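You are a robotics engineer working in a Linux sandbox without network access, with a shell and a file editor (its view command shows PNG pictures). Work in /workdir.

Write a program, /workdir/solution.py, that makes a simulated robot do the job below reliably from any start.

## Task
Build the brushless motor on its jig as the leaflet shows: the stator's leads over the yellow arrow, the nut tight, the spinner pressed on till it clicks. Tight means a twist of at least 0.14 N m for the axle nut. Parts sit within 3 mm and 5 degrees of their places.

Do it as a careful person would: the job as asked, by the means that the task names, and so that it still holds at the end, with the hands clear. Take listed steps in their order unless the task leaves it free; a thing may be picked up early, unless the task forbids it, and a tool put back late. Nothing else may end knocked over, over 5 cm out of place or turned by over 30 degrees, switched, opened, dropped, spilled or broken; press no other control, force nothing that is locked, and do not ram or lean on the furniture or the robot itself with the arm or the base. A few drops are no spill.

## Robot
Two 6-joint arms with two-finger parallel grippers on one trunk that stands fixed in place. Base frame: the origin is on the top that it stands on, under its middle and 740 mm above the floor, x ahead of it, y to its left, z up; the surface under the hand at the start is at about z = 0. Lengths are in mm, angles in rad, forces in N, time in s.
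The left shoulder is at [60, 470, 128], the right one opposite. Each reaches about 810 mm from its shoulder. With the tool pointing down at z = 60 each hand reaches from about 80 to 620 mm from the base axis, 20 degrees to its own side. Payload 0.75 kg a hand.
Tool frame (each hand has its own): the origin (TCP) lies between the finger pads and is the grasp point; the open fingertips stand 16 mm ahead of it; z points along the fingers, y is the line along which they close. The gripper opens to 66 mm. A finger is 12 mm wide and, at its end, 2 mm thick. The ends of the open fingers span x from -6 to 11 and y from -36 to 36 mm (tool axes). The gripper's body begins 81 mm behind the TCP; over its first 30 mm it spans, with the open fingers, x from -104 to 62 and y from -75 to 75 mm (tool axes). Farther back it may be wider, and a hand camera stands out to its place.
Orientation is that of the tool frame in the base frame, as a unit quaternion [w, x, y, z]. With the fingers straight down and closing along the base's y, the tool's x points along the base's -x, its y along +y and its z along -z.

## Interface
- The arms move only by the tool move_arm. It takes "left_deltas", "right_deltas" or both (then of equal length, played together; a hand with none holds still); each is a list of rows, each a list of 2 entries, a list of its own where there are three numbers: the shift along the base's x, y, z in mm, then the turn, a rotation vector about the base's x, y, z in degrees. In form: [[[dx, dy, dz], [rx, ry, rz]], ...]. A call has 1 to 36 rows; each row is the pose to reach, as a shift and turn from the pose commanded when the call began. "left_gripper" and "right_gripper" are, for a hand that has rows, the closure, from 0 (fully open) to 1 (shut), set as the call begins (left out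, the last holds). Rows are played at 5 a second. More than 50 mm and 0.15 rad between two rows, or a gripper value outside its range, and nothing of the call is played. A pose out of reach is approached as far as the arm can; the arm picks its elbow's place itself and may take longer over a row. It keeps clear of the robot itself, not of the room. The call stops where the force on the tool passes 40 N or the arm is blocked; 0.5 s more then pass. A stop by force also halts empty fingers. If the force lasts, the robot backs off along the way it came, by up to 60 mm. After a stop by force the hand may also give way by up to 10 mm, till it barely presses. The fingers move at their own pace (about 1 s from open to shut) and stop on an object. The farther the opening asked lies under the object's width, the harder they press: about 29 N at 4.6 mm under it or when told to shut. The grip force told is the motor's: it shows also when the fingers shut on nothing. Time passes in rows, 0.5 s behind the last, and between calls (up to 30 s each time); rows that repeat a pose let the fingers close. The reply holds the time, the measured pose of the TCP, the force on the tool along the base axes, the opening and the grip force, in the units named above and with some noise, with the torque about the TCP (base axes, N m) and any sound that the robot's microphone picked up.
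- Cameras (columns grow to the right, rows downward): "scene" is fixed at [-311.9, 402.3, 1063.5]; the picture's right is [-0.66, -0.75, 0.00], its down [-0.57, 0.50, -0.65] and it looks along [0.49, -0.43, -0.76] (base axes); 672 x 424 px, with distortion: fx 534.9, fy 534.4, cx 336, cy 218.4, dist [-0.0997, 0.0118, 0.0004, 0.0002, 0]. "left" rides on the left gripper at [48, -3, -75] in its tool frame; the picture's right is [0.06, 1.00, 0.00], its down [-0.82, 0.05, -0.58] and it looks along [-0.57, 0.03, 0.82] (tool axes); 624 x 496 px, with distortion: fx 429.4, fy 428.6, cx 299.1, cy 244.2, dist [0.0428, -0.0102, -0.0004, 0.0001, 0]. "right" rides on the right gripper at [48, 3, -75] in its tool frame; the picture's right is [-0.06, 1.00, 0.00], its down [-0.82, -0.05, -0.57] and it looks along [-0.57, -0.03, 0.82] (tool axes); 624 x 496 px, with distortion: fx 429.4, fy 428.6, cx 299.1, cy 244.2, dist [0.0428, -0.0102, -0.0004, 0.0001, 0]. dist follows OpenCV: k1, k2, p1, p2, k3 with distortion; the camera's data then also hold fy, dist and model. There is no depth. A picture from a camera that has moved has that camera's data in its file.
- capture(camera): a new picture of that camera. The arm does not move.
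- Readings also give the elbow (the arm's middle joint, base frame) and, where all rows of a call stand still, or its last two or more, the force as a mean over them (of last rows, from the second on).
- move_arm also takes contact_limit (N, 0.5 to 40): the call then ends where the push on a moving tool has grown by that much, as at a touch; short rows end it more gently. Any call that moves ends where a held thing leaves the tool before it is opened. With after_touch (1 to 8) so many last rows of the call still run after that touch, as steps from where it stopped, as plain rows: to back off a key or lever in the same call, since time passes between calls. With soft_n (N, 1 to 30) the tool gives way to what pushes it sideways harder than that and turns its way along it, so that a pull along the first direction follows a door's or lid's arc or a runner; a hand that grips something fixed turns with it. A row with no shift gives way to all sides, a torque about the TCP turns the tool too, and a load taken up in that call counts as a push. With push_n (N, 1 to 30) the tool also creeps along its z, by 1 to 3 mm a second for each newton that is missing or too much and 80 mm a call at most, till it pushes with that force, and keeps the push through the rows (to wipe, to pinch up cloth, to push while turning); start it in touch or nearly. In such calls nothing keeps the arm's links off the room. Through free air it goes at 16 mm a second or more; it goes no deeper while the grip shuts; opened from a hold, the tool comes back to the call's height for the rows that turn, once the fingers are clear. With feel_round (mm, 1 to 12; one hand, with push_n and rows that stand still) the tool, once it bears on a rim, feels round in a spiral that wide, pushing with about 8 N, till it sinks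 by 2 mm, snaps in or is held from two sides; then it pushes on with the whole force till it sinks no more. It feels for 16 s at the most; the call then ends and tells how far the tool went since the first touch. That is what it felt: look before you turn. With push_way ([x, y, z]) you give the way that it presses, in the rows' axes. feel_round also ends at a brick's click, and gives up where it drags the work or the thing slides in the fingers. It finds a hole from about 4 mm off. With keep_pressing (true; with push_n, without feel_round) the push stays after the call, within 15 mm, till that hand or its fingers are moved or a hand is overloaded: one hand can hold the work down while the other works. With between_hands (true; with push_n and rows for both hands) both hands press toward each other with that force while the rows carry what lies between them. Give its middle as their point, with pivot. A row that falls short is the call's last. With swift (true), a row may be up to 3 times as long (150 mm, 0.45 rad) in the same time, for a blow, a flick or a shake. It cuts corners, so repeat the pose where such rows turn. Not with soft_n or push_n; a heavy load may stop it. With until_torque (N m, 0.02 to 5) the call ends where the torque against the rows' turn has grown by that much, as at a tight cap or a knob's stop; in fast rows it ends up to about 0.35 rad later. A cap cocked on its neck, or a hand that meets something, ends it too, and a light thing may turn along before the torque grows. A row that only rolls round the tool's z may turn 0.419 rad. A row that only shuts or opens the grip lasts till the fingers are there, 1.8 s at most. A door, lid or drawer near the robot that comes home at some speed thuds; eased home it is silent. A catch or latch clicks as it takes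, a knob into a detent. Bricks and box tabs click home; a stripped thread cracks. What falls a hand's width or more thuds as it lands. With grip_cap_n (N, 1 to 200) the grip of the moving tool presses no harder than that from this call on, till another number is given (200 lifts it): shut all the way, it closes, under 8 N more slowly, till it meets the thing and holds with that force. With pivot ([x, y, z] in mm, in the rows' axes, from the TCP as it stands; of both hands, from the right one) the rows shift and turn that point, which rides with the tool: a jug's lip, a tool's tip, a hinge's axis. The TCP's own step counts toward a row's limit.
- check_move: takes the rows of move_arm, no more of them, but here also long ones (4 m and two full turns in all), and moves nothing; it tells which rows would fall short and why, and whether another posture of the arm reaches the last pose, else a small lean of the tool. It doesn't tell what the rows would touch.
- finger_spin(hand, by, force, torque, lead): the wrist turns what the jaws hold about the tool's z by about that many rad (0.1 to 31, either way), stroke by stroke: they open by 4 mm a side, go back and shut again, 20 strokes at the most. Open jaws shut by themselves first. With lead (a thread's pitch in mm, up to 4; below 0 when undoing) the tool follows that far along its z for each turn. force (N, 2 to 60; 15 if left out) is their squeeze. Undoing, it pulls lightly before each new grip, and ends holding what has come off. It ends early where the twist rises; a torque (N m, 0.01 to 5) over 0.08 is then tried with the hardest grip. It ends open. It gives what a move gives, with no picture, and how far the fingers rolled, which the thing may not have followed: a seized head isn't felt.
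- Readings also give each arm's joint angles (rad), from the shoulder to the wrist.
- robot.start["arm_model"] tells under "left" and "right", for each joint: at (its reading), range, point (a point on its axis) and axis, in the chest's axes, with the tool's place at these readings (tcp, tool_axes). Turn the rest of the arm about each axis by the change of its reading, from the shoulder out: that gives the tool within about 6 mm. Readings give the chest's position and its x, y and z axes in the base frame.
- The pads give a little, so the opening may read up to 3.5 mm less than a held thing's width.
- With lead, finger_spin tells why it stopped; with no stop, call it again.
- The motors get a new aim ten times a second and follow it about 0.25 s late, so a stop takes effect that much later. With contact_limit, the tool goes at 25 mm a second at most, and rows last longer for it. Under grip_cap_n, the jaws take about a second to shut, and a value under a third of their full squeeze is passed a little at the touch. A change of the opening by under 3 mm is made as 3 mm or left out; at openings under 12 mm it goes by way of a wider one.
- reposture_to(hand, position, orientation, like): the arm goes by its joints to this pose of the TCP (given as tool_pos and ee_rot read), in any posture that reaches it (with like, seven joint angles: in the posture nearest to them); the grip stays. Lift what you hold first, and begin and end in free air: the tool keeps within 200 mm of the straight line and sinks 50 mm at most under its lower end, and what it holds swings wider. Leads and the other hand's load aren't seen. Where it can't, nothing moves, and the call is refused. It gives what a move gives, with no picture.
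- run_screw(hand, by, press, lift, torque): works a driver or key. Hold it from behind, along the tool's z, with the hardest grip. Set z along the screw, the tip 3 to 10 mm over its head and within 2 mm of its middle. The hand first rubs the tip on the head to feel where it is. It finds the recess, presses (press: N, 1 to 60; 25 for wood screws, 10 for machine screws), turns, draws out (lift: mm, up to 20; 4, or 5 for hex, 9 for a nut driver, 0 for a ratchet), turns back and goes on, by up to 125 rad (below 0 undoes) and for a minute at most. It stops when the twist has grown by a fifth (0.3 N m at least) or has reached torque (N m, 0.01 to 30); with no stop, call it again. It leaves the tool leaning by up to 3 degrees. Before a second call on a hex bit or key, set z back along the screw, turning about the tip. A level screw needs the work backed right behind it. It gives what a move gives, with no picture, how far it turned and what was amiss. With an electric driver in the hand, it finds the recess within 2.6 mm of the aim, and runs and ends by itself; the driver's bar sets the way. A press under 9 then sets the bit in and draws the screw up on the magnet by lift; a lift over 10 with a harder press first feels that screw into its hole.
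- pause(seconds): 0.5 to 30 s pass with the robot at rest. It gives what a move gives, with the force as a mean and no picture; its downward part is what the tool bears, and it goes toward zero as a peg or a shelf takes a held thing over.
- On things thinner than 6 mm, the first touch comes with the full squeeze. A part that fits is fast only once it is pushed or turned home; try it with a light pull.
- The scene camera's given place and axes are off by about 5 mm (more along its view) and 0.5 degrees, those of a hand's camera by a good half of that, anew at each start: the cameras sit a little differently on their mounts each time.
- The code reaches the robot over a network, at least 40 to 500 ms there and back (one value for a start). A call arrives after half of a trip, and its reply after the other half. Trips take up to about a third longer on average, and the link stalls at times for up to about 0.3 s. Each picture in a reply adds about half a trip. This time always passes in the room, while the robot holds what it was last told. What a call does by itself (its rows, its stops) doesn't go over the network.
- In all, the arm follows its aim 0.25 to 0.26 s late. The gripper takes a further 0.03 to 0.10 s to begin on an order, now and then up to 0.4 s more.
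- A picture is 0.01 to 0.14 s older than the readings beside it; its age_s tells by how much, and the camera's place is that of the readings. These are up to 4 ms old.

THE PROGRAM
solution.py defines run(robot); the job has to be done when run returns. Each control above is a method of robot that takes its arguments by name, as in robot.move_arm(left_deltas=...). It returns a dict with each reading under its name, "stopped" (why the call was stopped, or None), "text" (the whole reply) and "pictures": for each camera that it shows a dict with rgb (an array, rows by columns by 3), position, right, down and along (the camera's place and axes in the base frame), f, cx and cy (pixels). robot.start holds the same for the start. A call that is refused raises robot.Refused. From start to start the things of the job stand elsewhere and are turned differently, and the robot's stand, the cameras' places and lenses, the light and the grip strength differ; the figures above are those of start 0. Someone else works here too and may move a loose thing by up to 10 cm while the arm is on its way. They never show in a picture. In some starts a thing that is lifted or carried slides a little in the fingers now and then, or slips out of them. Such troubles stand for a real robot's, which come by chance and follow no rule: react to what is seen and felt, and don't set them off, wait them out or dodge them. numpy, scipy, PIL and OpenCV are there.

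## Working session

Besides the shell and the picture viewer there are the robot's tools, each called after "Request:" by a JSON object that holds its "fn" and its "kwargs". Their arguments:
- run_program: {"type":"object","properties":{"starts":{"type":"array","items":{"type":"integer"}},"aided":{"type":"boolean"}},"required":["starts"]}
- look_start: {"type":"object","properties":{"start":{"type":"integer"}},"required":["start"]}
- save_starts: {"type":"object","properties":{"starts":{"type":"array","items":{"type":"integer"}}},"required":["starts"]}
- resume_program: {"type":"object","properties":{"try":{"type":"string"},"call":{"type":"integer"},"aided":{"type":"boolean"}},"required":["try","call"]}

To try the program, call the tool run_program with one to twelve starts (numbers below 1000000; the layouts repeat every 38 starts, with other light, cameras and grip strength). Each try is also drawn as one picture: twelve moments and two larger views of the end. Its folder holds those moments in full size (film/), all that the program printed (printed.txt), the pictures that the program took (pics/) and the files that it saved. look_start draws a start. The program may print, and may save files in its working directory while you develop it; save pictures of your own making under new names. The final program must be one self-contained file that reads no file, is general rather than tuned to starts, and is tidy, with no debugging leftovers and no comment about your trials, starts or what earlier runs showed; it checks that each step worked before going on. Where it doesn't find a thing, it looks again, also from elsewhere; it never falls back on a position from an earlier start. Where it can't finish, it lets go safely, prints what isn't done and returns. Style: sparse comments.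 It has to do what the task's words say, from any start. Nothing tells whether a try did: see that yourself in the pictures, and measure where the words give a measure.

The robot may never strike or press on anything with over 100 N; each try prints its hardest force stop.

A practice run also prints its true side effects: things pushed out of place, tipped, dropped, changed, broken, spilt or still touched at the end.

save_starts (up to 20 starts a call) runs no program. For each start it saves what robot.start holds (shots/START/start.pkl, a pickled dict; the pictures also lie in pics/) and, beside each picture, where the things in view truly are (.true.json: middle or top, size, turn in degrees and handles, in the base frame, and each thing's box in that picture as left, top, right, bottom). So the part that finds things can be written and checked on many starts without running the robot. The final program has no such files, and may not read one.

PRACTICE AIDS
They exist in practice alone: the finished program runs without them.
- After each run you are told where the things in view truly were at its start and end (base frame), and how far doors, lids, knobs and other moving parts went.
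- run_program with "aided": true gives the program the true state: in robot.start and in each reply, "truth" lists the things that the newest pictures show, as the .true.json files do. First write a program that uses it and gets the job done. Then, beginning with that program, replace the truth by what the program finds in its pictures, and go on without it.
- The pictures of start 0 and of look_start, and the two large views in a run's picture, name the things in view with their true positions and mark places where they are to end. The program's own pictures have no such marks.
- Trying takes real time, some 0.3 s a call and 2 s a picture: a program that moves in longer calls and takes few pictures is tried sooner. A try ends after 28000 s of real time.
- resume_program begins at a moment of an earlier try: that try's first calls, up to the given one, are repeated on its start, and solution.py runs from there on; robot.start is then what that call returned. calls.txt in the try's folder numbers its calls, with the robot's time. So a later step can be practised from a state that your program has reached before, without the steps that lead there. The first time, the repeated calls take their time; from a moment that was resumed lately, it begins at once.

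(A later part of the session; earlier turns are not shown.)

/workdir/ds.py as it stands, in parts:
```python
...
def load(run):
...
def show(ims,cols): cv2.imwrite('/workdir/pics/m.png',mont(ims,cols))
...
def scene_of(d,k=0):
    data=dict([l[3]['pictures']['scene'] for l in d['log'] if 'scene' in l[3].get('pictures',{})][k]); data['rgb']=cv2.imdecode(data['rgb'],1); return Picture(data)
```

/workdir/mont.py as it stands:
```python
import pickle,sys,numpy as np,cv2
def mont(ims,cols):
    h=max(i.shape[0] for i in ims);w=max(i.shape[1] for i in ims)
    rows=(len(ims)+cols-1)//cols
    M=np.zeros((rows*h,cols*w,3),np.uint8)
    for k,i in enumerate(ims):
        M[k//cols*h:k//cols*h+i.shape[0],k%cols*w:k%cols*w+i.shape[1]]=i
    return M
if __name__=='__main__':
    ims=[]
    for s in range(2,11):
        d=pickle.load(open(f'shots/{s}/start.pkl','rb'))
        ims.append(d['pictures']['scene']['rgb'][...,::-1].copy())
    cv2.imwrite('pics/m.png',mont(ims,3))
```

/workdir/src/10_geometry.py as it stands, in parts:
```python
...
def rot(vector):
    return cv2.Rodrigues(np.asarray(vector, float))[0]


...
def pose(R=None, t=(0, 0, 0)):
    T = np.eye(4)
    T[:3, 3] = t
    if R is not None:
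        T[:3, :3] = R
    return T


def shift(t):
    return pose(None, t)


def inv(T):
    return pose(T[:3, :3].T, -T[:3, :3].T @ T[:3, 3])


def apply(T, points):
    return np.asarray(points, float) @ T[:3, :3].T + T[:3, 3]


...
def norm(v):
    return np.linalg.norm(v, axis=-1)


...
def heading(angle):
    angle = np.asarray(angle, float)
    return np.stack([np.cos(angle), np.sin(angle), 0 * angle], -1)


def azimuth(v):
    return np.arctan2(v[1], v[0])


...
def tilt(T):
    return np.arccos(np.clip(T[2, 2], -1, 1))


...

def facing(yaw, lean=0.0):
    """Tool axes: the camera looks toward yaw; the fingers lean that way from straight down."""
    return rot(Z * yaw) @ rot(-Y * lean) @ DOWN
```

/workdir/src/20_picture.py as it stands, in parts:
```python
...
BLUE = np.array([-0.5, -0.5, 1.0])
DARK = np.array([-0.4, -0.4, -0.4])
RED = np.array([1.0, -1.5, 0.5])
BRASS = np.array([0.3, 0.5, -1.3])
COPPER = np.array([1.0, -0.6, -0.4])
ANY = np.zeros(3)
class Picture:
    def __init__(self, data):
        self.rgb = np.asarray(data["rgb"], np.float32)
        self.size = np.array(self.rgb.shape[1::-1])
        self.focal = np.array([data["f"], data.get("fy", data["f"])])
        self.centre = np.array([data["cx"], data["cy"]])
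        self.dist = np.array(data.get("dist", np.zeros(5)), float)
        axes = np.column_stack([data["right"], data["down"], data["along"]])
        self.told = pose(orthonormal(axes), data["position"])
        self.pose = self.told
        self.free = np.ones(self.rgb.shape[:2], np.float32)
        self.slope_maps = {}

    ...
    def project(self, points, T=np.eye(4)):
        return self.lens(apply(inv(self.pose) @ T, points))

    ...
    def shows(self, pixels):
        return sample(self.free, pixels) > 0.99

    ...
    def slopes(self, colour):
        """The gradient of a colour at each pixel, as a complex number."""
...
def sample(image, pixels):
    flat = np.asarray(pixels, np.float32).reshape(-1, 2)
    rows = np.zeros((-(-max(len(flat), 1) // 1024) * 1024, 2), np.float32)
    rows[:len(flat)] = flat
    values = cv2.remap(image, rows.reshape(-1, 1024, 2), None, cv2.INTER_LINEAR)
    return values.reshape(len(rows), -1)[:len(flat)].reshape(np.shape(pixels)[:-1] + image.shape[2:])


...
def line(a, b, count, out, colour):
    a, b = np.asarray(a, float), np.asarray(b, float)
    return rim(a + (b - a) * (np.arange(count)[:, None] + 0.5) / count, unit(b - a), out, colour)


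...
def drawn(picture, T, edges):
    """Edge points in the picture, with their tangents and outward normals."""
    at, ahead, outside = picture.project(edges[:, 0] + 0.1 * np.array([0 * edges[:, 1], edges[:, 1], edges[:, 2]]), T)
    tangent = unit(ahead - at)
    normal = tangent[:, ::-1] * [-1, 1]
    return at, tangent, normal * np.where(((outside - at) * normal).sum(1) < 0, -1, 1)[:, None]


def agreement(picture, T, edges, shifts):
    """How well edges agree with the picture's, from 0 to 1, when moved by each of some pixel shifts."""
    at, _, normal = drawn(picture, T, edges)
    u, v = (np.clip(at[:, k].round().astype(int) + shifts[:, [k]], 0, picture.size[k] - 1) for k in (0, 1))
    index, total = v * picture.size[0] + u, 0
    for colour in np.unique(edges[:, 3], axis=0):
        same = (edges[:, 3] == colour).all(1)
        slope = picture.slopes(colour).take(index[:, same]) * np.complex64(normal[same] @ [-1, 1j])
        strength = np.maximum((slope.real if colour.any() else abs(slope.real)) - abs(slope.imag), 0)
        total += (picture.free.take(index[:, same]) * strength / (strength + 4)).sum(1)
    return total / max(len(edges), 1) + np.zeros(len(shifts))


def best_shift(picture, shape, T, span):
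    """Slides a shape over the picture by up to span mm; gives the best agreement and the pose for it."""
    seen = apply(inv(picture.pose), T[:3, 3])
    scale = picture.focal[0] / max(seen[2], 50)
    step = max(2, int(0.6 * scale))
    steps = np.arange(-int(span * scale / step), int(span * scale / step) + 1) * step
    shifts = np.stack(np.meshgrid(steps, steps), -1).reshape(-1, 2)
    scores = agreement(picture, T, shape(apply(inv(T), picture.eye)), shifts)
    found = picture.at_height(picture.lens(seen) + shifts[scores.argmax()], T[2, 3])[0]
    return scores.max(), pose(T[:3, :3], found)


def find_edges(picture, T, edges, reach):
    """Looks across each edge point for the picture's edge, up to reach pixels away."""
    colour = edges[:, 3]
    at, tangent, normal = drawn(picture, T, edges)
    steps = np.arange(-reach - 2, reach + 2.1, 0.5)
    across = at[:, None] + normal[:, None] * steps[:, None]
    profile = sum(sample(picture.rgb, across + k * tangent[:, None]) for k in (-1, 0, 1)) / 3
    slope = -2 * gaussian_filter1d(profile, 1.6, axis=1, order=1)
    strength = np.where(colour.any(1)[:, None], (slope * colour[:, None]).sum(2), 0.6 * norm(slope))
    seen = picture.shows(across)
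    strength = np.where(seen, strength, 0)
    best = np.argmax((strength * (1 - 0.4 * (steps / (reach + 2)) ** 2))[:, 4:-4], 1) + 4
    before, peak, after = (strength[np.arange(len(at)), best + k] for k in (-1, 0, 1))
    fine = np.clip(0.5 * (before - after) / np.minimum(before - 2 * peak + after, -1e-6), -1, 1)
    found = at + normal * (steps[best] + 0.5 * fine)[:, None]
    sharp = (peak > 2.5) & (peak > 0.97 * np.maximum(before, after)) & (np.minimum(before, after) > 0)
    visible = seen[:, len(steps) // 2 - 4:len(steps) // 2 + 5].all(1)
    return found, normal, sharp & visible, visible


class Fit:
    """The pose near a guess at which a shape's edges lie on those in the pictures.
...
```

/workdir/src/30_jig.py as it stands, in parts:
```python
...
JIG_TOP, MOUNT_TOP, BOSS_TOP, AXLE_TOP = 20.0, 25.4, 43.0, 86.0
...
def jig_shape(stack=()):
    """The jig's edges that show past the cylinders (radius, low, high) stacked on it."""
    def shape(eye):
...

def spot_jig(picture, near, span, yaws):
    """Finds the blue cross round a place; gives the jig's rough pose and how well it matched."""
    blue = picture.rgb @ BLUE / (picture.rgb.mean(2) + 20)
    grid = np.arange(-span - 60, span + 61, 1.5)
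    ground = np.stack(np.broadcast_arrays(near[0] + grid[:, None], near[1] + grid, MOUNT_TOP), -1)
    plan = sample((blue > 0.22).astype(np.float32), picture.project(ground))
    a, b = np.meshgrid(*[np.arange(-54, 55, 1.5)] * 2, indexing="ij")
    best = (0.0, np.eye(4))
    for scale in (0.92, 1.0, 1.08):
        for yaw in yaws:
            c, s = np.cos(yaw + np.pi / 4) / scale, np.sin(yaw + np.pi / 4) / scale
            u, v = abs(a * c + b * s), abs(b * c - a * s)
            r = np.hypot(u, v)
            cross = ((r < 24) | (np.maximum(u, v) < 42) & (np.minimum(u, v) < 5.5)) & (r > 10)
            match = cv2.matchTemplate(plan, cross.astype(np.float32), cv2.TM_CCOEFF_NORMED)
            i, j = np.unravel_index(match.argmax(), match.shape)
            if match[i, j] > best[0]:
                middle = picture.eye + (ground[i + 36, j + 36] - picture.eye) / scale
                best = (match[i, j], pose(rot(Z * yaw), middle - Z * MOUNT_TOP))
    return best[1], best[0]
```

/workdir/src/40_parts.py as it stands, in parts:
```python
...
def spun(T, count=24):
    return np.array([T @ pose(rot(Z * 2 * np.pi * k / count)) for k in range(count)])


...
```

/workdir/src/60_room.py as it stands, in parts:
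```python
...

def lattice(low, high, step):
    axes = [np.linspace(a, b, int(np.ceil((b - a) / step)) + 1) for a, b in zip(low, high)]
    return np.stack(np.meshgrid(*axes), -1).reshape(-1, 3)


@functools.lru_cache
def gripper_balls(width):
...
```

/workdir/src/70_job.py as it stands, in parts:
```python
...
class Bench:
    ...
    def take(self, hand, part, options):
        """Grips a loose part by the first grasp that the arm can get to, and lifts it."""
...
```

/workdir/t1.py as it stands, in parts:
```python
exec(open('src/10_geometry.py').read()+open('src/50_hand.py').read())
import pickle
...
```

```bash
cd /workdir && cat devlog.py d4.py d5.py d6.py ds.py
```

```text
import pickle as _pk, time as _tm, traceback as _tb
DEG=np.array([1,1,1,57.3,57.3,57.3])
NAMES={'stator':'wound stator','lower bearing':'ball bearing','upper bearing':'ball bearing','spacer':'brass spacer','rotor bell':'rotor bell','collar':'axle collar','nut':'axle nut','spinner':'spinner cap'}
SPY=None
class Spy:
    def __init__(s,robot):
        global SPY; SPY=s
        s._r=robot; s.start=robot.start; s.Refused=robot.Refused; s.log=[]; s.truth=robot.start.get('truth'); s.n=0; s.f=open('dev.txt','w'); s.fits=[]; s.shots=[]
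    def __getattr__(s,name):
        fn=getattr(s._r,name)
        def call(**kw):
            o=fn(**kw); s.n+=1
            if 'truth' in o: s.truth=o['truth']
            s.log.append((s.n,name,kw,{k:(v if k!='pictures' else {c:{a:(b if a!='rgb' else cv2.imencode('.png',b)[1]) for a,b in p.items()} for c,p in v.items()}) for k,v in o.items()}))
            for k in o:
                if 'sound' in k or 'heard' in k: say('SOUND',k,o[k])
            return o
        return call
    def save(s,**extra): _pk.dump(dict(start=dict(s.start),log=s.log,fits=s.fits,shots=s.shots,**extra),open('log.pkl','wb'))
def say(*a):
    if SPY is None: return
    with np.printoptions(suppress=True,precision=1,floatmode='fixed',linewidth=200): print(f'[{SPY.n}]',*[round(float(x),2) if isinstance(x,float) else x for x in a],file=SPY.f,flush=True)
def truth(part,T):
    if SPY is None or not SPY.truth: return ''
    c=apply(T,part.middle+(X*11 if part is STATOR else 0)); ts=[t for t in SPY.truth if t['name']==NAMES[part.name]]
    if not ts: return None
    t=min(ts,key=lambda t:norm(c-t['centre'])); return f"{(c-t['centre']).round(1)} T{np.degrees(tilt(T)):.0f}/{t['tilt']}"
_look=Hand.look
def _look2(h):
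    p=_look(h); p.n=SPY.n; p.side=h.side; SPY.shots.append((SPY.n,h.side,p.pose.copy(),h.width,h.seat.copy(),p.q.copy())); return p
Hand.look=_look2
_fit=Fit.__init__
def _fit2(f,pictures,shape,*a,**k):
    _fit(f,pictures,shape,*a,**k); p=pictures[0]
    if SPY is not None and hasattr(p,'n'): SPY.fits.append((p.n,getattr(shape,'__name__',''),p.project(shape(apply(inv(f.pose),p.eye))[:,0],f.pose).astype(np.float32),f.hits,f.quality,f.pose))
Fit.__init__=_fit2
def true_pose(part,t):
    c=np.array(t['centre']); a=np.radians(t['yaw'])
    if part is SPINNER and t['tilt']>45:
        n=heading(a)*np.sin(np.radians(t['tilt']))+Z*np.cos(np.radians(t['tilt'])); return pose(swing(Z,n),c-n*25.5)
    if part is STATOR: return pose(rot(Z*(a-np.pi/2)),c-heading(a-np.pi/2)*11-Z*9)
    return shift(c-part.middle)
def room_from_truth(b,T):
    for t in T:
        U=pose(rot(Z*np.radians(t['yaw'])),[*t['centre'][:2],0])
        if 'board' in t['name']: b.room.add_board(U,STATOR_PEGS if 'stator' in t['name'] else ROTOR_PEGS)
        if 'leaflet' in t['name']: b.room.solids['leaflet']=[Solid(U@shift([0,-98,0])@pose(rot(-X*.45)),(-210,0,0),(210,100,300))]
        if 'jig' in t['name']:
            b.set_jig(shift([*t['centre'][:2],0])); b.room.solids['walls']=[Solid(b.jig,(-2000,-900,0),(2000,-480,2000)),Solid(b.jig,(400,-2000,0),(900,2000,2000))]
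    for part in PARTS:
        ts=sorted([t for t in T if t['name']==NAMES[part.name]],key=lambda t:t['centre'][1])
        if len(ts)>(part is UPPER_BEARING): b.set_part(part,true_pose(part,ts[int(part is UPPER_BEARING)]))
def _locate(b,part):
    R=b.right; R.grip(66)
    for _ in range(3):
        T=b.loose[part]
        p=b.view(R,apply(T,part.middle),[(t,l,d) for d in(190,240,300) for l in(0,.25,.5) for t in TURNS])
        ts=[t for t in SPY.truth if t['name']==NAMES[part.name]]
        if not ts: b.survey(); ts=[t for l in SPY.log[-60:] for t in l[3].get('truth',[]) if t['name']==NAMES[part.name]]
        T1=true_pose(part,min(ts,key=lambda t:norm(t['centre']-T[:3,3])))
        if norm(T1[:3,3]-T[:3,3])<10: break
        say('moved',T[:3,3],T1[:3,3]); b.set_part(part,T1)
    f=recognise(p,part,T1,8,3,.25)
    say('locate',part.name,f.hits,f.quality,truth(part,f.pose)); b.set_part(part,f.pose); return f.pose
Bench.locate=_locate
def dump(b,tag):
    def hs(h): return {k:v for k,v in h.__dict__.items() if k not in('robot','chain','part','reply')}
    _pk.dump(dict(n=SPY.n,start={k:v for k,v in SPY.start.items()},right=hs(b.right),left=hs(b.left),jig=b.jig,stack=b.stack,loose={p.name:T for p,T in b.loose.items()},boards=b.room.boards,
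        solids={(k if isinstance(k,str) else '@'+k.name):[s.__dict__ for s in v] for k,v in b.room.solids.items()}),open(f'state_{tag}.pkl','wb')); say('dump',tag)
def job(r):
    b=Bench(r); room_from_truth(b,r.truth); R=b.right
    b.park(b.left); b.park(R); r.capture(camera='scene'); b.calibrate(R); n0=r.n; b.survey(); r.extra['survey']=(n0,r.n)
    seen={(t['name'],t['centre'][0]//8,t['centre'][1]//8):t for l in r.log[n0:] for t in l[3].get('truth',[])}
    one={}
    for t in seen.values():
        if not any(u['name']==t['name'] and norm(np.subtract(u['centre'],t['centre']))<20 for u in one.values()): one[len(one)]=t
    b.room=Room(); room_from_truth(b,list(one.values())); r.extra['things']=list(one.values())
    if ONLY_SURVEY: return
    assemble(r,b,PARTS)
def assemble(r,b,parts):
    R=b.right
    for part in parts:
        dump(b,part.name); say('=====',part.name); b.fetch(part); b.thread_on(part)
        seat=part.seat; b.stack.append((part.radius,seat,seat+part.height) if part is not BELL else (28.3,seat,seat+20))
        if part is BELL: b.stack.append((16.5,seat+20,seat+41))
        T=b.loose[part]
        del b.room.solids[part]; b.room.solids['jig']+=part_solids(part,b.jig@shift(Z*T[2,3])@pose(rot(Z*np.pi)))
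        R.grip(66)
        for lean,turn in((.1,.5),(.5,0)):
            p=b.view(R,apply(b.jig,Z*(seat+part.height/2)),[(turn+t,lean,175) for t in TURNS])
            if p is None: say('no view'); continue
            S=b.jig@shift(Z*(seat if part is not SPINNER else T[2,3]))@pose(rot(Z*np.pi))
            f=recognise(p.without(b.jig,5.3,min(85,part.seat+part.height),86) if part not in(NUT,SPINNER) else p,part,S,2,3,.05); say('after',f.hits,f.quality,offset(b.jig,f.pose)*DEG,[t for t in r.truth if t['name']==NAMES[part.name]])
        if part is SPINNER: b.loose[part]=f.pose; dump(b,'press'); b.press_home(); R.grip(66); b.view(R,apply(b.jig,Z*80),[(0,.5,200)]); break
    b.park(R)
def restore(r,run,tag):
    d=_pk.load(open(f'/workdir/runs/{run}/state_{tag}.pkl','rb')); now=r.start; r.start=d['start']; r.n=d['n']; b=Bench(r); by={p.name:p for p in PARTS}
    for h in(b.right,b.left): h.__dict__.update(d[h.side]); h.reply=now
    b.jig=d['jig']; b.stack=d['stack']; b.loose={by[k]:T for k,T in d['loose'].items()}; b.room.boards=d['boards']; b.room.solids={}
    for k,v in d['solids'].items():
        L=[]
        for x in v: o=Solid.__new__(Solid); o.__dict__.update(x); L.append(o)
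        b.room.solids[by[k[1:]] if k[0]=='@' else k]=L
    return b
ONLY_SURVEY=False
def run(robot):
    r=Spy(robot); r.extra={}; t0=_tm.time()
    try: job(r)
    except Exception: say(_tb.format_exc())
    say('time',_tm.time()-t0,_tm.process_time()); r.save(**r.extra)
def nut_truth(b):
    b.right.look(); return [(t['centre'],t['yaw'],t['tilt'],t['foot_top_z']) for t in SPY.truth if t['name'] in('axle nut',)]
def roll(h,goal,step=.13,**k):
    n=int(abs(goal-h.aim[5])/step)+1; aims=[np.r_[h.aim[:5],r] for r in np.linspace(h.aim[5],goal,n+1)[1:]]
    return all(h.play(aims[i:i+36],**k) for i in range(0,n,36))
def _tighten(b):
    h=b.right; T0=h.tool(); over=T0[2,3]-NUT_START; foot=NUT_START
    yaw0=azimuth(-T0[:3,0])+h.q[5]
    def at(roll,foot): return pose(facing(yaw0-roll),apply(b.jig,Z*(foot+over)))
    def m(): return np.array(h.reply['right_moment'])*100
    def st(): return h.q[5],h.reply['stopped'],m(),h.force,h.width,h.tool()[:3,3]-at(0,foot)[:3,3],np.degrees(slant(h.tool()))
    for k in range(9):
        r0=h.q[5]; ok=roll(h,2.75,until_torque=.13)
        foot-=(h.q[5]-r0)*.2; say('stroke',k,ok,*st(),foot,nut_truth(b))
        if not ok or foot<78.5: break
        h.grip(36); roll(h,-2.7); say('back',*st()); h.settle(at(h.q[5],foot),1,1.2,.025)
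        h.grip(0,grip_cap_n=16); say('grip',h.reply['right_grasp_force'],*st())
    h.grip(36); roll(h,-2.7); h.settle(at(h.q[5],foot),1,1.2,.025)
    h.grip(0,grip_cap_n=200); say('grip',h.width,h.reply['right_grasp_force'],h.force,m(),nut_truth(b))
    for k in range(36):
        aim=h.aim.copy(); aim[5]+=.015 if k<20 else .08; h.play([aim]*2); say('twist',k,h.aim[5]*1000,h.q[5]*1000,m(),h.force,h.width,nut_truth(b) if k%3==2 else '')
    h.grip(36); say('open',h.q[5]*1000,m(),nut_truth(b))
Bench.tighten=_tighten
def job(r):
    b=restore(r,'014_start25','nut'); h=b.right; h.play([h.aim+[0,0,0,0,0,.1]]*3,until_torque=.02); say(h.reply['stopped']); h.lag=np.array([-DEAD_BAND,DEAD_BAND])
    b.fetch(NUT); b.thread_on(NUT)
import glob,pickle
exec(''.join(open(f).read() for f in sorted(glob.glob('/workdir/src/*.py'))))
from mont import mont
np.set_printoptions(suppress=True,precision=2,linewidth=200)
class FR:
    def __init__(s,st): s.start=st
def load(run):
    d=pickle.load(open(f'/workdir/runs/{run}/log.pkl','rb')); H={}
    for side in('left','right'):
        h=Hand(FR(d['start']),side); h.flaws,h.seat=d['flaws'][side][:2]; H[side]=h
    out=[]
    for tag,side,i,q,w in d['pics']:
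        p=Picture(d['log'][i][3]['pictures'][side]); p.q=q; p.pose=H[side].camera(q); p.tag=tag; p.side=side; p.width=w; p.hand=H[side]; p.n=i+1; p.run=run
        p.truth=[l[3]['truth'] for l in d['log'][:i+2] if 'truth' in l[3]][-1]; p.truth0=d['start']['truth']; out.append(p)
    return out,H,d
def bgr(p,gain=1): return np.clip(p.rgb[...,::-1]*gain,0,255).astype(np.uint8)
def crop(p,c,r,sc,pts=(),gain=1,label=None):
    M=np.array([[sc,0,sc*(r-c[0])],[0,sc,sc*(r-c[1])]],float)
    im=cv2.warpAffine(bgr(p,gain),M,(int(2*r*sc),)*2,flags=cv2.INTER_CUBIC)
    for k,P in enumerate(pts):
        for u in np.reshape(P,(-1,2)):
            u=(u-c+r)*sc; cv2.circle(im,(int(round(u[0])),int(round(u[1]))),1,[(0,255,0),(255,0,255),(255,255,0),(0,0,255)][k%4],-1)
    if label: cv2.putText(im,label,(3,14),0,.5,(0,255,255),1)
    return im
def show(ims,cols): cv2.imwrite('/workdir/pics/m.png',mont(ims,cols))
def shots(run,lo=0,hi=10**9):
    """Pictures (with calibrated pose and finger mask) of a run, by call number."""
    d=pickle.load(open(f'/workdir/runs/{run}/log.pkl','rb')); L={l[0]:l for l in d['log']}; out=[]
    if lo=='survey': lo,hi=d['survey']
    for n,side,P,w,seat,q in d['shots']:
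        if lo<=n<=hi:
            data=dict(L[n][3]['pictures'][side]); data['rgb']=cv2.imdecode(data['rgb'],1); p=Picture(data); p.pose=P; p.n=n; p.side=side; p.seat=seat; p.width=w; p.run=run
            corners=np.array([[8.7,0,16],[-1.4,0,16],[8.7,1.5,16],[-12.5,0,-50],[20,20,-35],[20,70,-35],[-12.5,70,-50]])+Y*w/2
            for s in(-1,1): p.hide(p.lens(apply(inv(seat),corners*[1,s,1])))
            p.truth=([l[3]['truth'] for l in d['log'] if l[0]<=n and 'truth' in l[3]] or [None])[-1]; out.append(p)
    return out,d
def scene_of(d,k=0):
    data=dict([l[3]['pictures']['scene'] for l in d['log'] if 'scene' in l[3].get('pictures',{})][k]); data['rgb']=cv2.imdecode(data['rgb'],1); return Picture(data)
```

```bash
cd /workdir && cat s1.py mont.py odd.py lg.py fv.py && ls runs shots/0 shots/0/* && python3 -c "
import json;print(json.dumps(json.load(open('shots/0/pics/000_scene.true.json')))[:3500])"
```

```text
from ds import *
import sys
run=sys.argv[1]
P,d=shots(run,'survey')
for t in d['things']: print(t['name'],t['centre'],t['yaw'],t.get('tilt'))
show([cv2.resize(bgr(p),None,fx=.6,fy=.6,interpolation=cv2.INTER_AREA) for p in P],5)
print([ (p.n,p.eye.round()) for p in P])
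import pickle,sys,numpy as np,cv2
def mont(ims,cols):
    h=max(i.shape[0] for i in ims);w=max(i.shape[1] for i in ims)
    rows=(len(ims)+cols-1)//cols
    M=np.zeros((rows*h,cols*w,3),np.uint8)
    for k,i in enumerate(ims):
        M[k//cols*h:k//cols*h+i.shape[0],k%cols*w:k%cols*w+i.shape[1]]=i
    return M
if __name__=='__main__':
    ims=[]
    for s in range(2,11):
        d=pickle.load(open(f'shots/{s}/start.pkl','rb'))
        ims.append(d['pictures']['scene']['rgb'][...,::-1].copy())
    cv2.imwrite('pics/m.png',mont(ims,3))
import pickle,numpy as np,glob,sys
std=('left_','right_','chest','truth','pictures','text','time','stopped','taken','stops so far','hardest press',"right joints allow","left joints allow",'every row','right hand would','left hand would','fingers rolled','strokes')
for pat in sys.argv[1:]:
  for f in sorted(glob.glob(f'/workdir/runs/{pat}*/log.pkl')):
    d=pickle.load(open(f,'rb')); last=None
    for l in d['log']:
        n,name,kw,o=l; ex={k:v for k,v in o.items() if not k.startswith(std)}
        if o.get('stopped') or ex: print(f[14:26],n,name,(o.get('stopped') or '')[:130],ex,o.get('right_elbow'),o.get('right_joint angles',[])[:4])
        last=o if 'hardest press of base, trunk or arm so far' in o else last
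    print(f[14:26],'END',last and last['hardest press of base, trunk or arm so far'],last and last['stops so far'])
import pickle,sys
d=pickle.load(open(f'runs/{sys.argv[1]}/log.pkl','rb'))
skip=('left_','chest','truth','pictures','text','right_elbow','right_ee_rot','hardest','stops so')
for n,name,kw,o in d['log']:
    if int(sys.argv[2])<=n<=int(sys.argv[3]):
        print(n,name,{k:(v if 'deltas' not in k else f'{len(v)} rows, last {v[-1]}') for k,v in kw.items()},{k.replace('right_',''):v for k,v in o.items() if not k.startswith(skip)})
import sys,pickle,glob,cv2,numpy as np
from mont import mont
# fv.py cols scale run:n[:x0,y0,x1,y1] ...
cols,sc=int(sys.argv[1]),float(sys.argv[2]); ims=[]; L={}; run=None
for a in sys.argv[3:]:
    f=a.split(':')
    if '_' in f[0]: run=f.pop(0)
    n=int(f[0])
    if run not in L: L[run]=pickle.load(open(f'runs/{run}/log.pkl','rb'))
    n,_,_,o=[l for l in L[run]['log'] if l[0]<=n and l[1]=='capture'][-1]
    im=cv2.imdecode(list(o['pictures'].values())[0]['rgb'],1)[...,::-1]; box=[int(x) for x in f[1].split(',')] if len(f)>1 else [0,0,im.shape[1],im.shape[0]]
    im=im[box[1]:box[3],box[0]:box[2]]; g=min(2,125/np.percentile(im,75)); im=cv2.resize(np.clip(im*max(g,1.),0,255).astype(np.uint8),None,fx=sc,fy=sc,interpolation=cv2.INTER_CUBIC if sc>1 else cv2.INTER_AREA)
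    last={}
    for m,name,pts,hits,q,T in L[run]['fits']:
        if m==n and (name not in last or hits>=last[name][1]): last[name]=(pts,hits,q)
    for k,(name,(pts,hits,q)) in enumerate(last.items()):
        for u in (pts-box[:2]+.5)*sc-.5:
            if abs(u).max()<3000: cv2.circle(im,(int(round(u[0])),int(round(u[1]))),1,[(0,255,0),(255,0,255),(255,255,0)][k%3],-1)
    cv2.putText(im,f"{run[-8:]} {n} "+' '.join(f'{k[:4]} {v[2]:.2f}' for k,v in last.items()),(3,14),0,.5,(0,255,255),1); ims.append(im)
cv2.imwrite('pics/m.png',mont(ims,cols))
shots/0/start.pkl

runs:
002_start1
004_start0
005_start0
005_start14
006_start0
006_start14
007_start1
008_start1
008_start2
008_start7
008_start9
009_start11
009_start13
009_start33
009_start36
010_start13
010_start33
011_start11
011_start13
011_start36
011_start49
012_start1
012_start11
012_start35
012_start9
013_start11
013_start13
013_start25
013_start31
014_start11
014_start13
014_start25
014_start31
015_start25
016_start25
017_start25

shots/0:
pics
start.pkl

shots/0/pics:
000_left.json
000_left.png
000_left.true.json
000_right.json
000_right.png
000_right.true.json
000_scene.json
000_scene.png
000_scene.true.json
{"time_s": 0.0, "things": [{"name": "wound stator", "centre": [205.0, 102.0, 9.0], "size": [44.0, 66.0, 18.0], "yaw": 179.0, "tilt": 0, "foot_top_z": [0.0, 18.0], "box": [270, 313, 298, 338]}, {"name": "ball bearing", "centre": [353.0, 131.0, 23.0], "size": [25.0, 25.0, 8.0], "yaw": -102.0, "tilt": 0, "foot_top_z": [19.0, 27.0]}, {"name": "ball bearing", "centre": [331.0, 28.0, 23.0], "size": [25.0, 25.0, 8.0], "yaw": -102.0, "tilt": 0, "foot_top_z": [19.0, 27.0], "box": [270, 264, 281, 275]}, {"name": "brass spacer", "centre": [423.0, 8.0, 24.0], "size": [15.0, 15.0, 9.0], "yaw": -102.0, "tilt": 0, "foot_top_z":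 [19.0, 28.0]}, {"name": "rotor bell", "centre": [309.0, -390.0, 33.0], "size": [54.0, 54.0, 41.0], "yaw": -103.0, "tilt": 0, "foot_top_z": [12.0, 53.0], "box": [395, 177, 417, 200]}, {"name": "axle collar", "centre": [179.0, -348.0, 22.0], "size": [20.0, 20.0, 10.0], "yaw": -65.0, "tilt": 0, "foot_top_z": [17.0, 28.0], "box": [427, 221, 436, 229]}, {"name": "axle nut", "centre": [215.0, -375.0, 19.0], "size": [25.0, 24.0, 13.0], "yaw": 170.0, "tilt": 0, "foot_top_z": [12.0, 25.0], "box": [423, 208, 433, 218]}, {"name": "spinner cap", "centre": [476.0, -298.0, 19.0], "size": [38.0, 38.0, 51.0], "yaw": -69.0, "tilt": 91, "foot_top_z": [-1.0, 38.0], "box": [328, 165, 346, 185]}, {"name": "stator parts board", "centre": [395.0, 65.0, 17.0], "size": [180.0, 190.0, 34.0], "yaw": -102.0, "tilt": 0, "foot_top_z": [0.0, 34.0], "box": [197, 227, 298, 302]}, {"name": "motor jig", "centre": [330.0, -150.0, 43.0], "size": [120.0, 100.0, 85.0], "yaw": -90.0, "tilt": 0, "foot_top_z": [0.0, 85.0], "box": [302, 209, 363, 260]}, {"name": "rotor parts board", "centre": [248.0, -365.0, 17.0], "size": [180.0, 190.0, 34.0], "yaw": -65.0, "tilt": 0, "foot_top_z": [0.0, 34.0], "box": [370, 171, 460, 248]}, {"name": "motor leaflet", "centre": [619.0, -150.0, 133.0], "size": [420.0, 193.0, 265.0], "yaw": -90.0, "tilt": 0, "foot_top_z": [0.0, 265.0], "box": [166, 56, 344, 233]}]}
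```

View /workdir/start0/pics/000_scene.png

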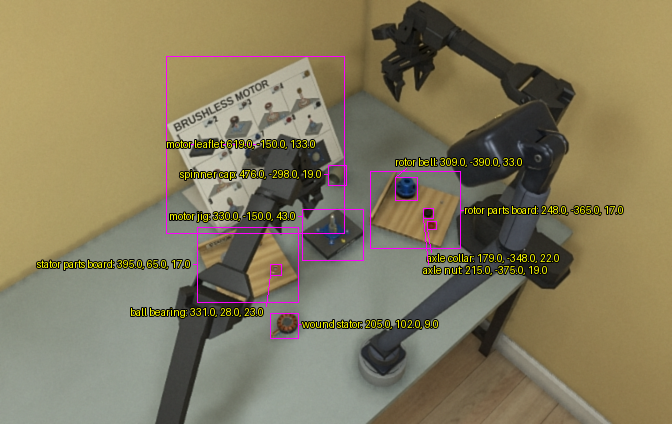

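```bash
cd /workdir && python3 s1.py 014_start31 | head -14 && df -h /workdir | tail -1 && du -sh runs/014_start31 runs/012_start1
```

```text
wound stator [205.0, -1.0, 9.0] 122.0 0
ball bearing [254.0, 111.0, 23.0] -73.0 0
ball bearing [286.0, 11.0, 23.0] -73.0 0
brass spacer [376.0, 40.0, 24.0] -73.0 0
rotor bell [204.0, -342.0, 21.0] 84.0 0
axle collar [295.0, -295.0, 22.0] -90.0 0
axle nut [376.0, -284.0, 19.0] 158.0 0
spinner cap [244.0, -475.0, 19.0] 73.0 91
rotor parts board [350.0, -340.0, 17.0] -90.0 0
motor jig [330.0, -150.0, 43.0] -90.0 0
motor leaflet [582.0, -60.0, 133.0] -94.0 0
stator parts board [323.0, 75.0, 17.0] -73.0 0
[(34, array([ 292., -332.,  176.])), (65, array([ 176., -503.,  305.])), (68, array([ 192., -252.,  330.])), (71, array([ 236., -127.,  304.])), (74, array([306., -27., 215.])), (77, array([202., -32., 260.])), (80, array([227., -92., 337.])), (83, array([ 205., -258.,  332.])), (86, array([ 172., -398.,  333.])), (89, array([ 160., -492.,  333.])), (92, array([ 306., -509.,  329.])), (95, array([ 315., -379.,  333.])), (98, array([ 333., -238.,  331.])), (101, array([ 313., -130.,  304.])), (104, array([284., -57., 211.])), (107, array([384., -40., 219.])), (110, array([ 381., -152.,  262.])), (113, array([ 395., -260.,  307.])), (116, array([ 435., -373.,  337.])), (119, array([ 433., -509.,  331.]))]
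/dev/vda        252G  3.0G   79G   4% /
62M	runs/014_start31
31M	runs/012_start1
```

View /workdir/pics/m.png

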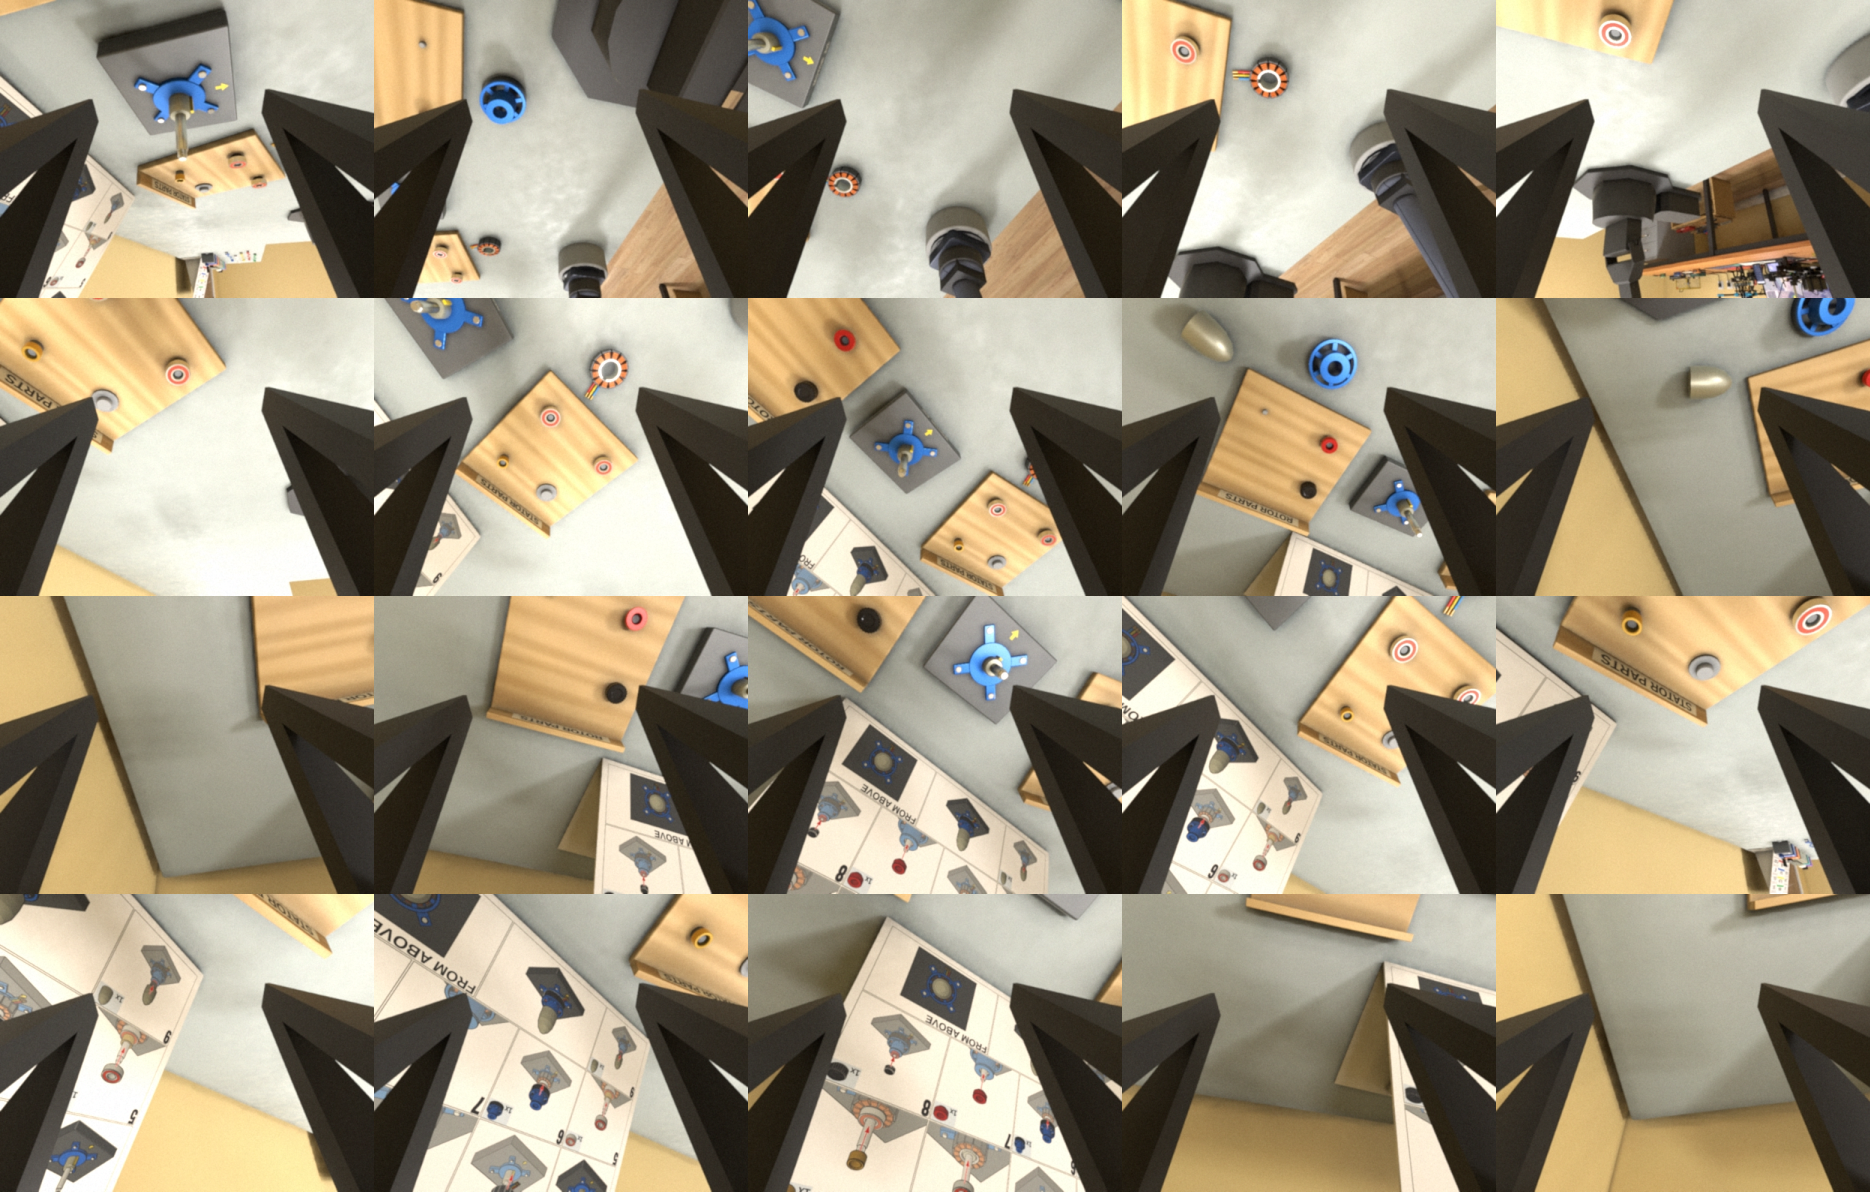

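```bash
cd /workdir && python3 - <<'E'
import re
s=open('src/20_picture.py').read()
a=s.index('def agreement('); b=s.index('def find_edges(')
s=s[:a]+'''def agreement(picture, T, edges, shifts):
    """How well edges agree with the picture's, from 0 to 1, when moved by each of some level shifts."""
    at, _, normal = drawn(picture, T, edges)
    moves = np.float32([picture.project(edges[:, 0], shift(way) @ T) - at for way in (X, Y)])
    u, v = (np.clip(np.float32(shifts) @ moves[..., k] + np.float32(at[:, k] + 0.5), 0, picture.size[k] - 1)
            .astype(int) for k in (0, 1))
    index, total = v * picture.size[0] + u, 0
    for colour in np.unique(edges[:, 3], axis=0):
        same = (edges[:, 3] == colour).all(1)
        slope = picture.slopes(colour).take(index[:, same]) * np.complex64(normal[same] @ [-1, 1j])
        strength = np.maximum((slope.real if colour.any() else abs(slope.real)) - abs(slope.imag), 0)
        total += (picture.free.take(index[:, same]) * strength / (strength + 4)).sum(1)
    return total / max(len(edges), 1) + np.zeros(len(shifts))


def best_shift(picture, shape, T, span):
    """Slides a shape sideways by up to span mm; gives the best agreement and the pose for it."""
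    step = max(0.6, 2 * norm(picture.eye - T[:3, 3]) / picture.focal[0])
    shifts = lattice((-span, -span, 0), (span, span, 0), step)
    scores = agreement(picture, T, shape(apply(inv(T), picture.eye)), shifts[:, :2])
    return scores.max(), shift(shifts[scores.argmax()]) @ T


'''+s[b:]
s=s.replace("self.free = np.ones(self.rgb.shape[:2], np.float32)","self.free = np.pad(np.ones(self.size[::-1] - 2, np.float32), 1)")
s=s.replace("DARK = np.array([-0.4, -0.4, -0.4])\n","DARK = np.array([-0.4, -0.4, -0.4])\nWHITE = np.array([0.0, 0.0, 1.0])\nWOOD = np.array([1.0, 0.0, -1.0])\n")
open('src/20_picture.py','w').write(s)
s=open('src/60_room.py').read()
a=s.index('def lattice('); b=s.index('@functools.lru_cache')
lat=s[a:b]; s=s[:a]+s[b:]
open('src/60_room.py','w').write(s)
g=open('src/10_geometry.py').read()
g=g.replace('def facing(',lat+'def facing(')
open('src/10_geometry.py','w').write(g)
E
cat > src/62_scene.py <<'E'


# ---------------------------------------------------------------- finding the fixtures

def highest(candidates):
    return max(candidates, key=lambda candidate: candidate[0])


def arrow_signal(picture, T):
    arrow, beside = (sample(picture.rgb, picture.project([[-41, y, JIG_TOP] for y in ys], T)).mean(0)
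                     for ys in ((-1, 0, 1), (-11, 11)))
    return (beside - arrow) @ BLUE


def by_arrow(picture, T):
    """Which of the four like turns of the jig's cross its arrow shows."""
    return max(spun(T, 4), key=lambda S: arrow_signal(picture, S))


def find_jig(picture):
    """The jig's pose in the scene picture; None if it does not show."""
    T, match = spot_jig(picture, (300, -150), 250, np.arange(9) * np.pi / 18, [1])
    fits = [Fit([picture], jig_shape(), S, [5, 5, 0.01, 1e-4, 1e-4, 0.1], (3, 2, 2)) for S in spun(T, 2)
            for S in (S, S @ pose(rot(Z * np.pi / 2)))]
    say("jig", match, [(f.hits, round(f.quality, 2)) for f in fits]) #dev
    return by_arrow(picture, max(fits, key=lambda fit: fit.hits).pose) if match > 0.4 else None


# The leaflet's frame lies in the middle of its lower edge, with x away from its reader and z up its face.
LEAFLET_LEAN = pose(rot(Y * 0.47))
LEAFLET = np.concatenate([line((0, -205, 0), (0, 205, 0), 40, -Z, WHITE),
                          line((0, -205, 297), (0, 205, 297), 30, Z, WHITE)]
                         + [line((0, 210 * s, 5), (0, 210 * s, 292), 25, Y * s, WHITE) for s in (-1, 1)])


def find_leaflet(picture, jig):
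    score, T = highest(best_shift(picture, lambda eye: LEAFLET, pose(rot(Z * yaw), jig[:3, 3] + P) @ LEAFLET_LEAN, 40)
                       for P in lattice((120, -160, 0), (280, 160, 0), 80) for yaw in np.arange(-0.3, 0.31, 0.03))
    say("leaflet", score) #dev
    return Fit([picture], lambda eye: LEAFLET, T, [8, 8, 3, 0.003, 0.02, 0.02], (4, 3, 2)).pose


def table_edge(picture, a, b, way):
    """How far the table's top reaches beyond a line from a to b; 0 where that cannot be seen."""
    edges, steps = line(a, b, 60, way, BLUE), np.arange(0, 220, 3.0)
    scores = np.concatenate([agreement(picture, shift(way * step), edges, np.zeros((1, 2))) for step in steps])
    say("edge", scores.max()) #dev
    return steps[scores.argmax()] if scores.max() > 0.1 else 0
E
python3 - <<'E'
s=open('/workdir/src/30_jig.py').read()
s=s.replace("def spot_jig(picture, near, span, yaws):","def spot_jig(picture, near, span, yaws, scales=(0.92, 1.0, 1.08)):").replace("for scale in (0.92, 1.0, 1.08):","for scale in scales:")
open('/workdir/src/30_jig.py','w').write(s)
E
cat > c1.py <<'E'
from ds import *
import sys,json,time
M=[]
def say(*a): M.append(' '.join(str(round(float(x),2) if isinstance(x,(float,np.floating)) else x) for x in a))
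import ds; ds.say=say
items=[]
for run in sorted(glob.glob('runs/01[24]_*')):
    d=pickle.load(open(run+'/log.pkl','rb')); items.append((run[5:],scene_of(d),d['things']))
if len(sys.argv)>1:
  items=[(s,Picture(pickle.load(open(f'shots/{s}/start.pkl','rb'))['pictures']['scene']),json.load(open(f'shots/{s}/pics/000_scene.true.json'))['things']) for s in range(38)]
for name,p,T in items:
    M.clear(); t0=time.time(); tr={t['name']:t for t in T}; j=np.array([*tr['motor jig']['centre'][:2],0])
    J=find_jig(p)
    if J is None: print(name,'no jig',M); continue
    L=find_leaflet(p,J); l=tr['motor leaflet']; yaw=np.radians(l['yaw']+90); b=np.array([*l['centre'][:2],0])-96*heading(yaw)
    e1=table_edge(p,(60,-600,0),(600,-600,0),-Y); e2=table_edge(p,(600,150,0),(600,600,0),X)
    e=J[:3,3]-j
    print(name,e[:2].round(),round(np.degrees(azimuth(J[:3,0]))),'L',(L[:3,3]-b-e).round(),round(np.degrees(azimuth(L[:3,0])-yaw),1),round(np.degrees(tilt(L))),'edges',round(-600-e1-J[1,3]),round(600+e2-J[0,3]),M,round(time.time()-t0,1))
E
python3 c1.py; python3 c1.py all | cut -c1-190
```

```text
012_start1 [-13.   3.] 0 L [ 1. -2.  8.] -0.2 30 edges -480 406 ['jig 0.71 [(120, np.float64(0.8)), (72, np.float64(0.48)), (111, np.float64(0.74)), (71, np.float64(0.47))]', 'leaflet 0.65', 'edge 0.5', 'edge 0.22'] 0.5
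012_start11 [10.  8.] -1 L [ 2. -3.  2.] -0.3 27 edges -497 260 ['jig 0.82 [(158, np.float64(0.86)), (117, np.float64(0.64)), (144, np.float64(0.79)), (117, np.float64(0.64))]', 'leaflet 0.59', 'edge 0.42', 'edge 0.08'] 0.5
012_start35 [1. 2.] 1 L [ 5. -3. -1.] -1.2 29 edges -482 404 ['jig 0.74 [(120, np.float64(0.8)), (71, np.float64(0.47)), (108, np.float64(0.72)), (70, np.float64(0.46))]', 'leaflet 0.57', 'edge 0.53', 'edge 0.2'] 0.4
012_start9 [-3. -3.] 0 L [ 3. -0.  2.] 0.1 31 edges -636 396 ['jig 0.82 [(160, np.float64(0.87)), (102, np.float64(0.55)), (146, np.float64(0.83)), (102, np.float64(0.55))]', 'leaflet 0.59', 'edge 0.43', 'edge 0.68'] 0.4
014_start11 [10.  8.] -1 L [ 2. -3.  2.] -0.3 27 edges -497 260 ['jig 0.82 [(158, np.float64(0.86)), (118, np.float64(0.65)), (144, np.float64(0.79)), (118, np.float64(0.65))]', 'leaflet 0.59', 'edge 0.42', 'edge 0.08'] 0.4
014_start13 [-0. -7.] 1 L [ 3.  0. -0.] -0.8 28 edges -488 270 ['jig 0.77 [(142, np.float64(0.83)), (103, np.float64(0.6)), (129, np.float64(0.75)), (102, np.float64(0.6))]', 'leaflet 0.52', 'edge 0.58', 'edge 0.05'] 0.5
014_start25 [ 5. -4.] 0 L [ 3. -2.  6.] 0.6 30 edges -482 400 ['jig 0.75 [(130, np.float64(0.78)), (77, np.float64(0.47)), (119, np.float64(0.72)), (78, np.float64(0.47))]', 'leaflet 0.61', 'edge 0.43', 'edge 0.52'] 0.4
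014_start31 [-1. 13.] 1 L [  5. -10.  -1.] 1.1 30 edges -469 400 ['jig 0.75 [(128, np.float64(0.78)), (80, np.float64(0.48)), (119, np.float64(0.73)), (76, np.float64(0.46))]', 'leaflet 0.63', 'edge 0.55', 'edge 0.32'] 0.5
0 [-3.  3.] 0 L [13. -4.  3.] -2.2 30 edges -483 405 ['jig 0.73 [(131, np.float64(0.82)), (80, np.float64(0.5)), (120, np.float64(0.75)), (80, np.float64(0.5))]', 'leaflet 0.55', 'edge 0.28'
1 [-13.   4.] 0 L [ 1. -1.  7.] -0.9 29 edges -481 406 ['jig 0.71 [(118, np.float64(0.79)), (72, np.float64(0.48)), (109, np.float64(0.73)), (72, np.float64(0.48))]', 'leaflet 0.43', 'edge 0
2 [  7. -11.] 1 L [ 2.  0. -1.] -1.3 29 edges -490 395 ['jig 0.73 [(98, np.float64(0.64)), (72, np.float64(0.47)), (89, np.float64(0.59)), (69, np.float64(0.45))]', 'leaflet 0.52', 'edge 0.5
3 [ 5. -4.] 0 L [ 1.  1. 11.] 0.4 30 edges -482 409 ['jig 0.72 [(114, np.float64(0.77)), (73, np.float64(0.49)), (104, np.float64(0.7)), (68, np.float64(0.45))]', 'leaflet 0.55', 'edge 0.52'
4 [14. -0.] 0 L [ 1.  3. 13.] 0.5 29 edges -480 409 ['jig 0.75 [(138, np.float64(0.79)), (84, np.float64(0.48)), (126, np.float64(0.72)), (86, np.float64(0.49))]', 'leaflet 0.47', 'edge 0.25Traceback (most recent call last):
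  File "/workdir/c1.py", line 15, in <module>
    L=find_leaflet(p,J); l=tr['motor leaflet']; yaw=np.radians(l['yaw']+90); b=np.array([*l['centre'][:2],0])-96*heading(yaw)
                           ~~^^^^^^^^^^^^^^^^^
KeyError: 'motor leaflet'
```

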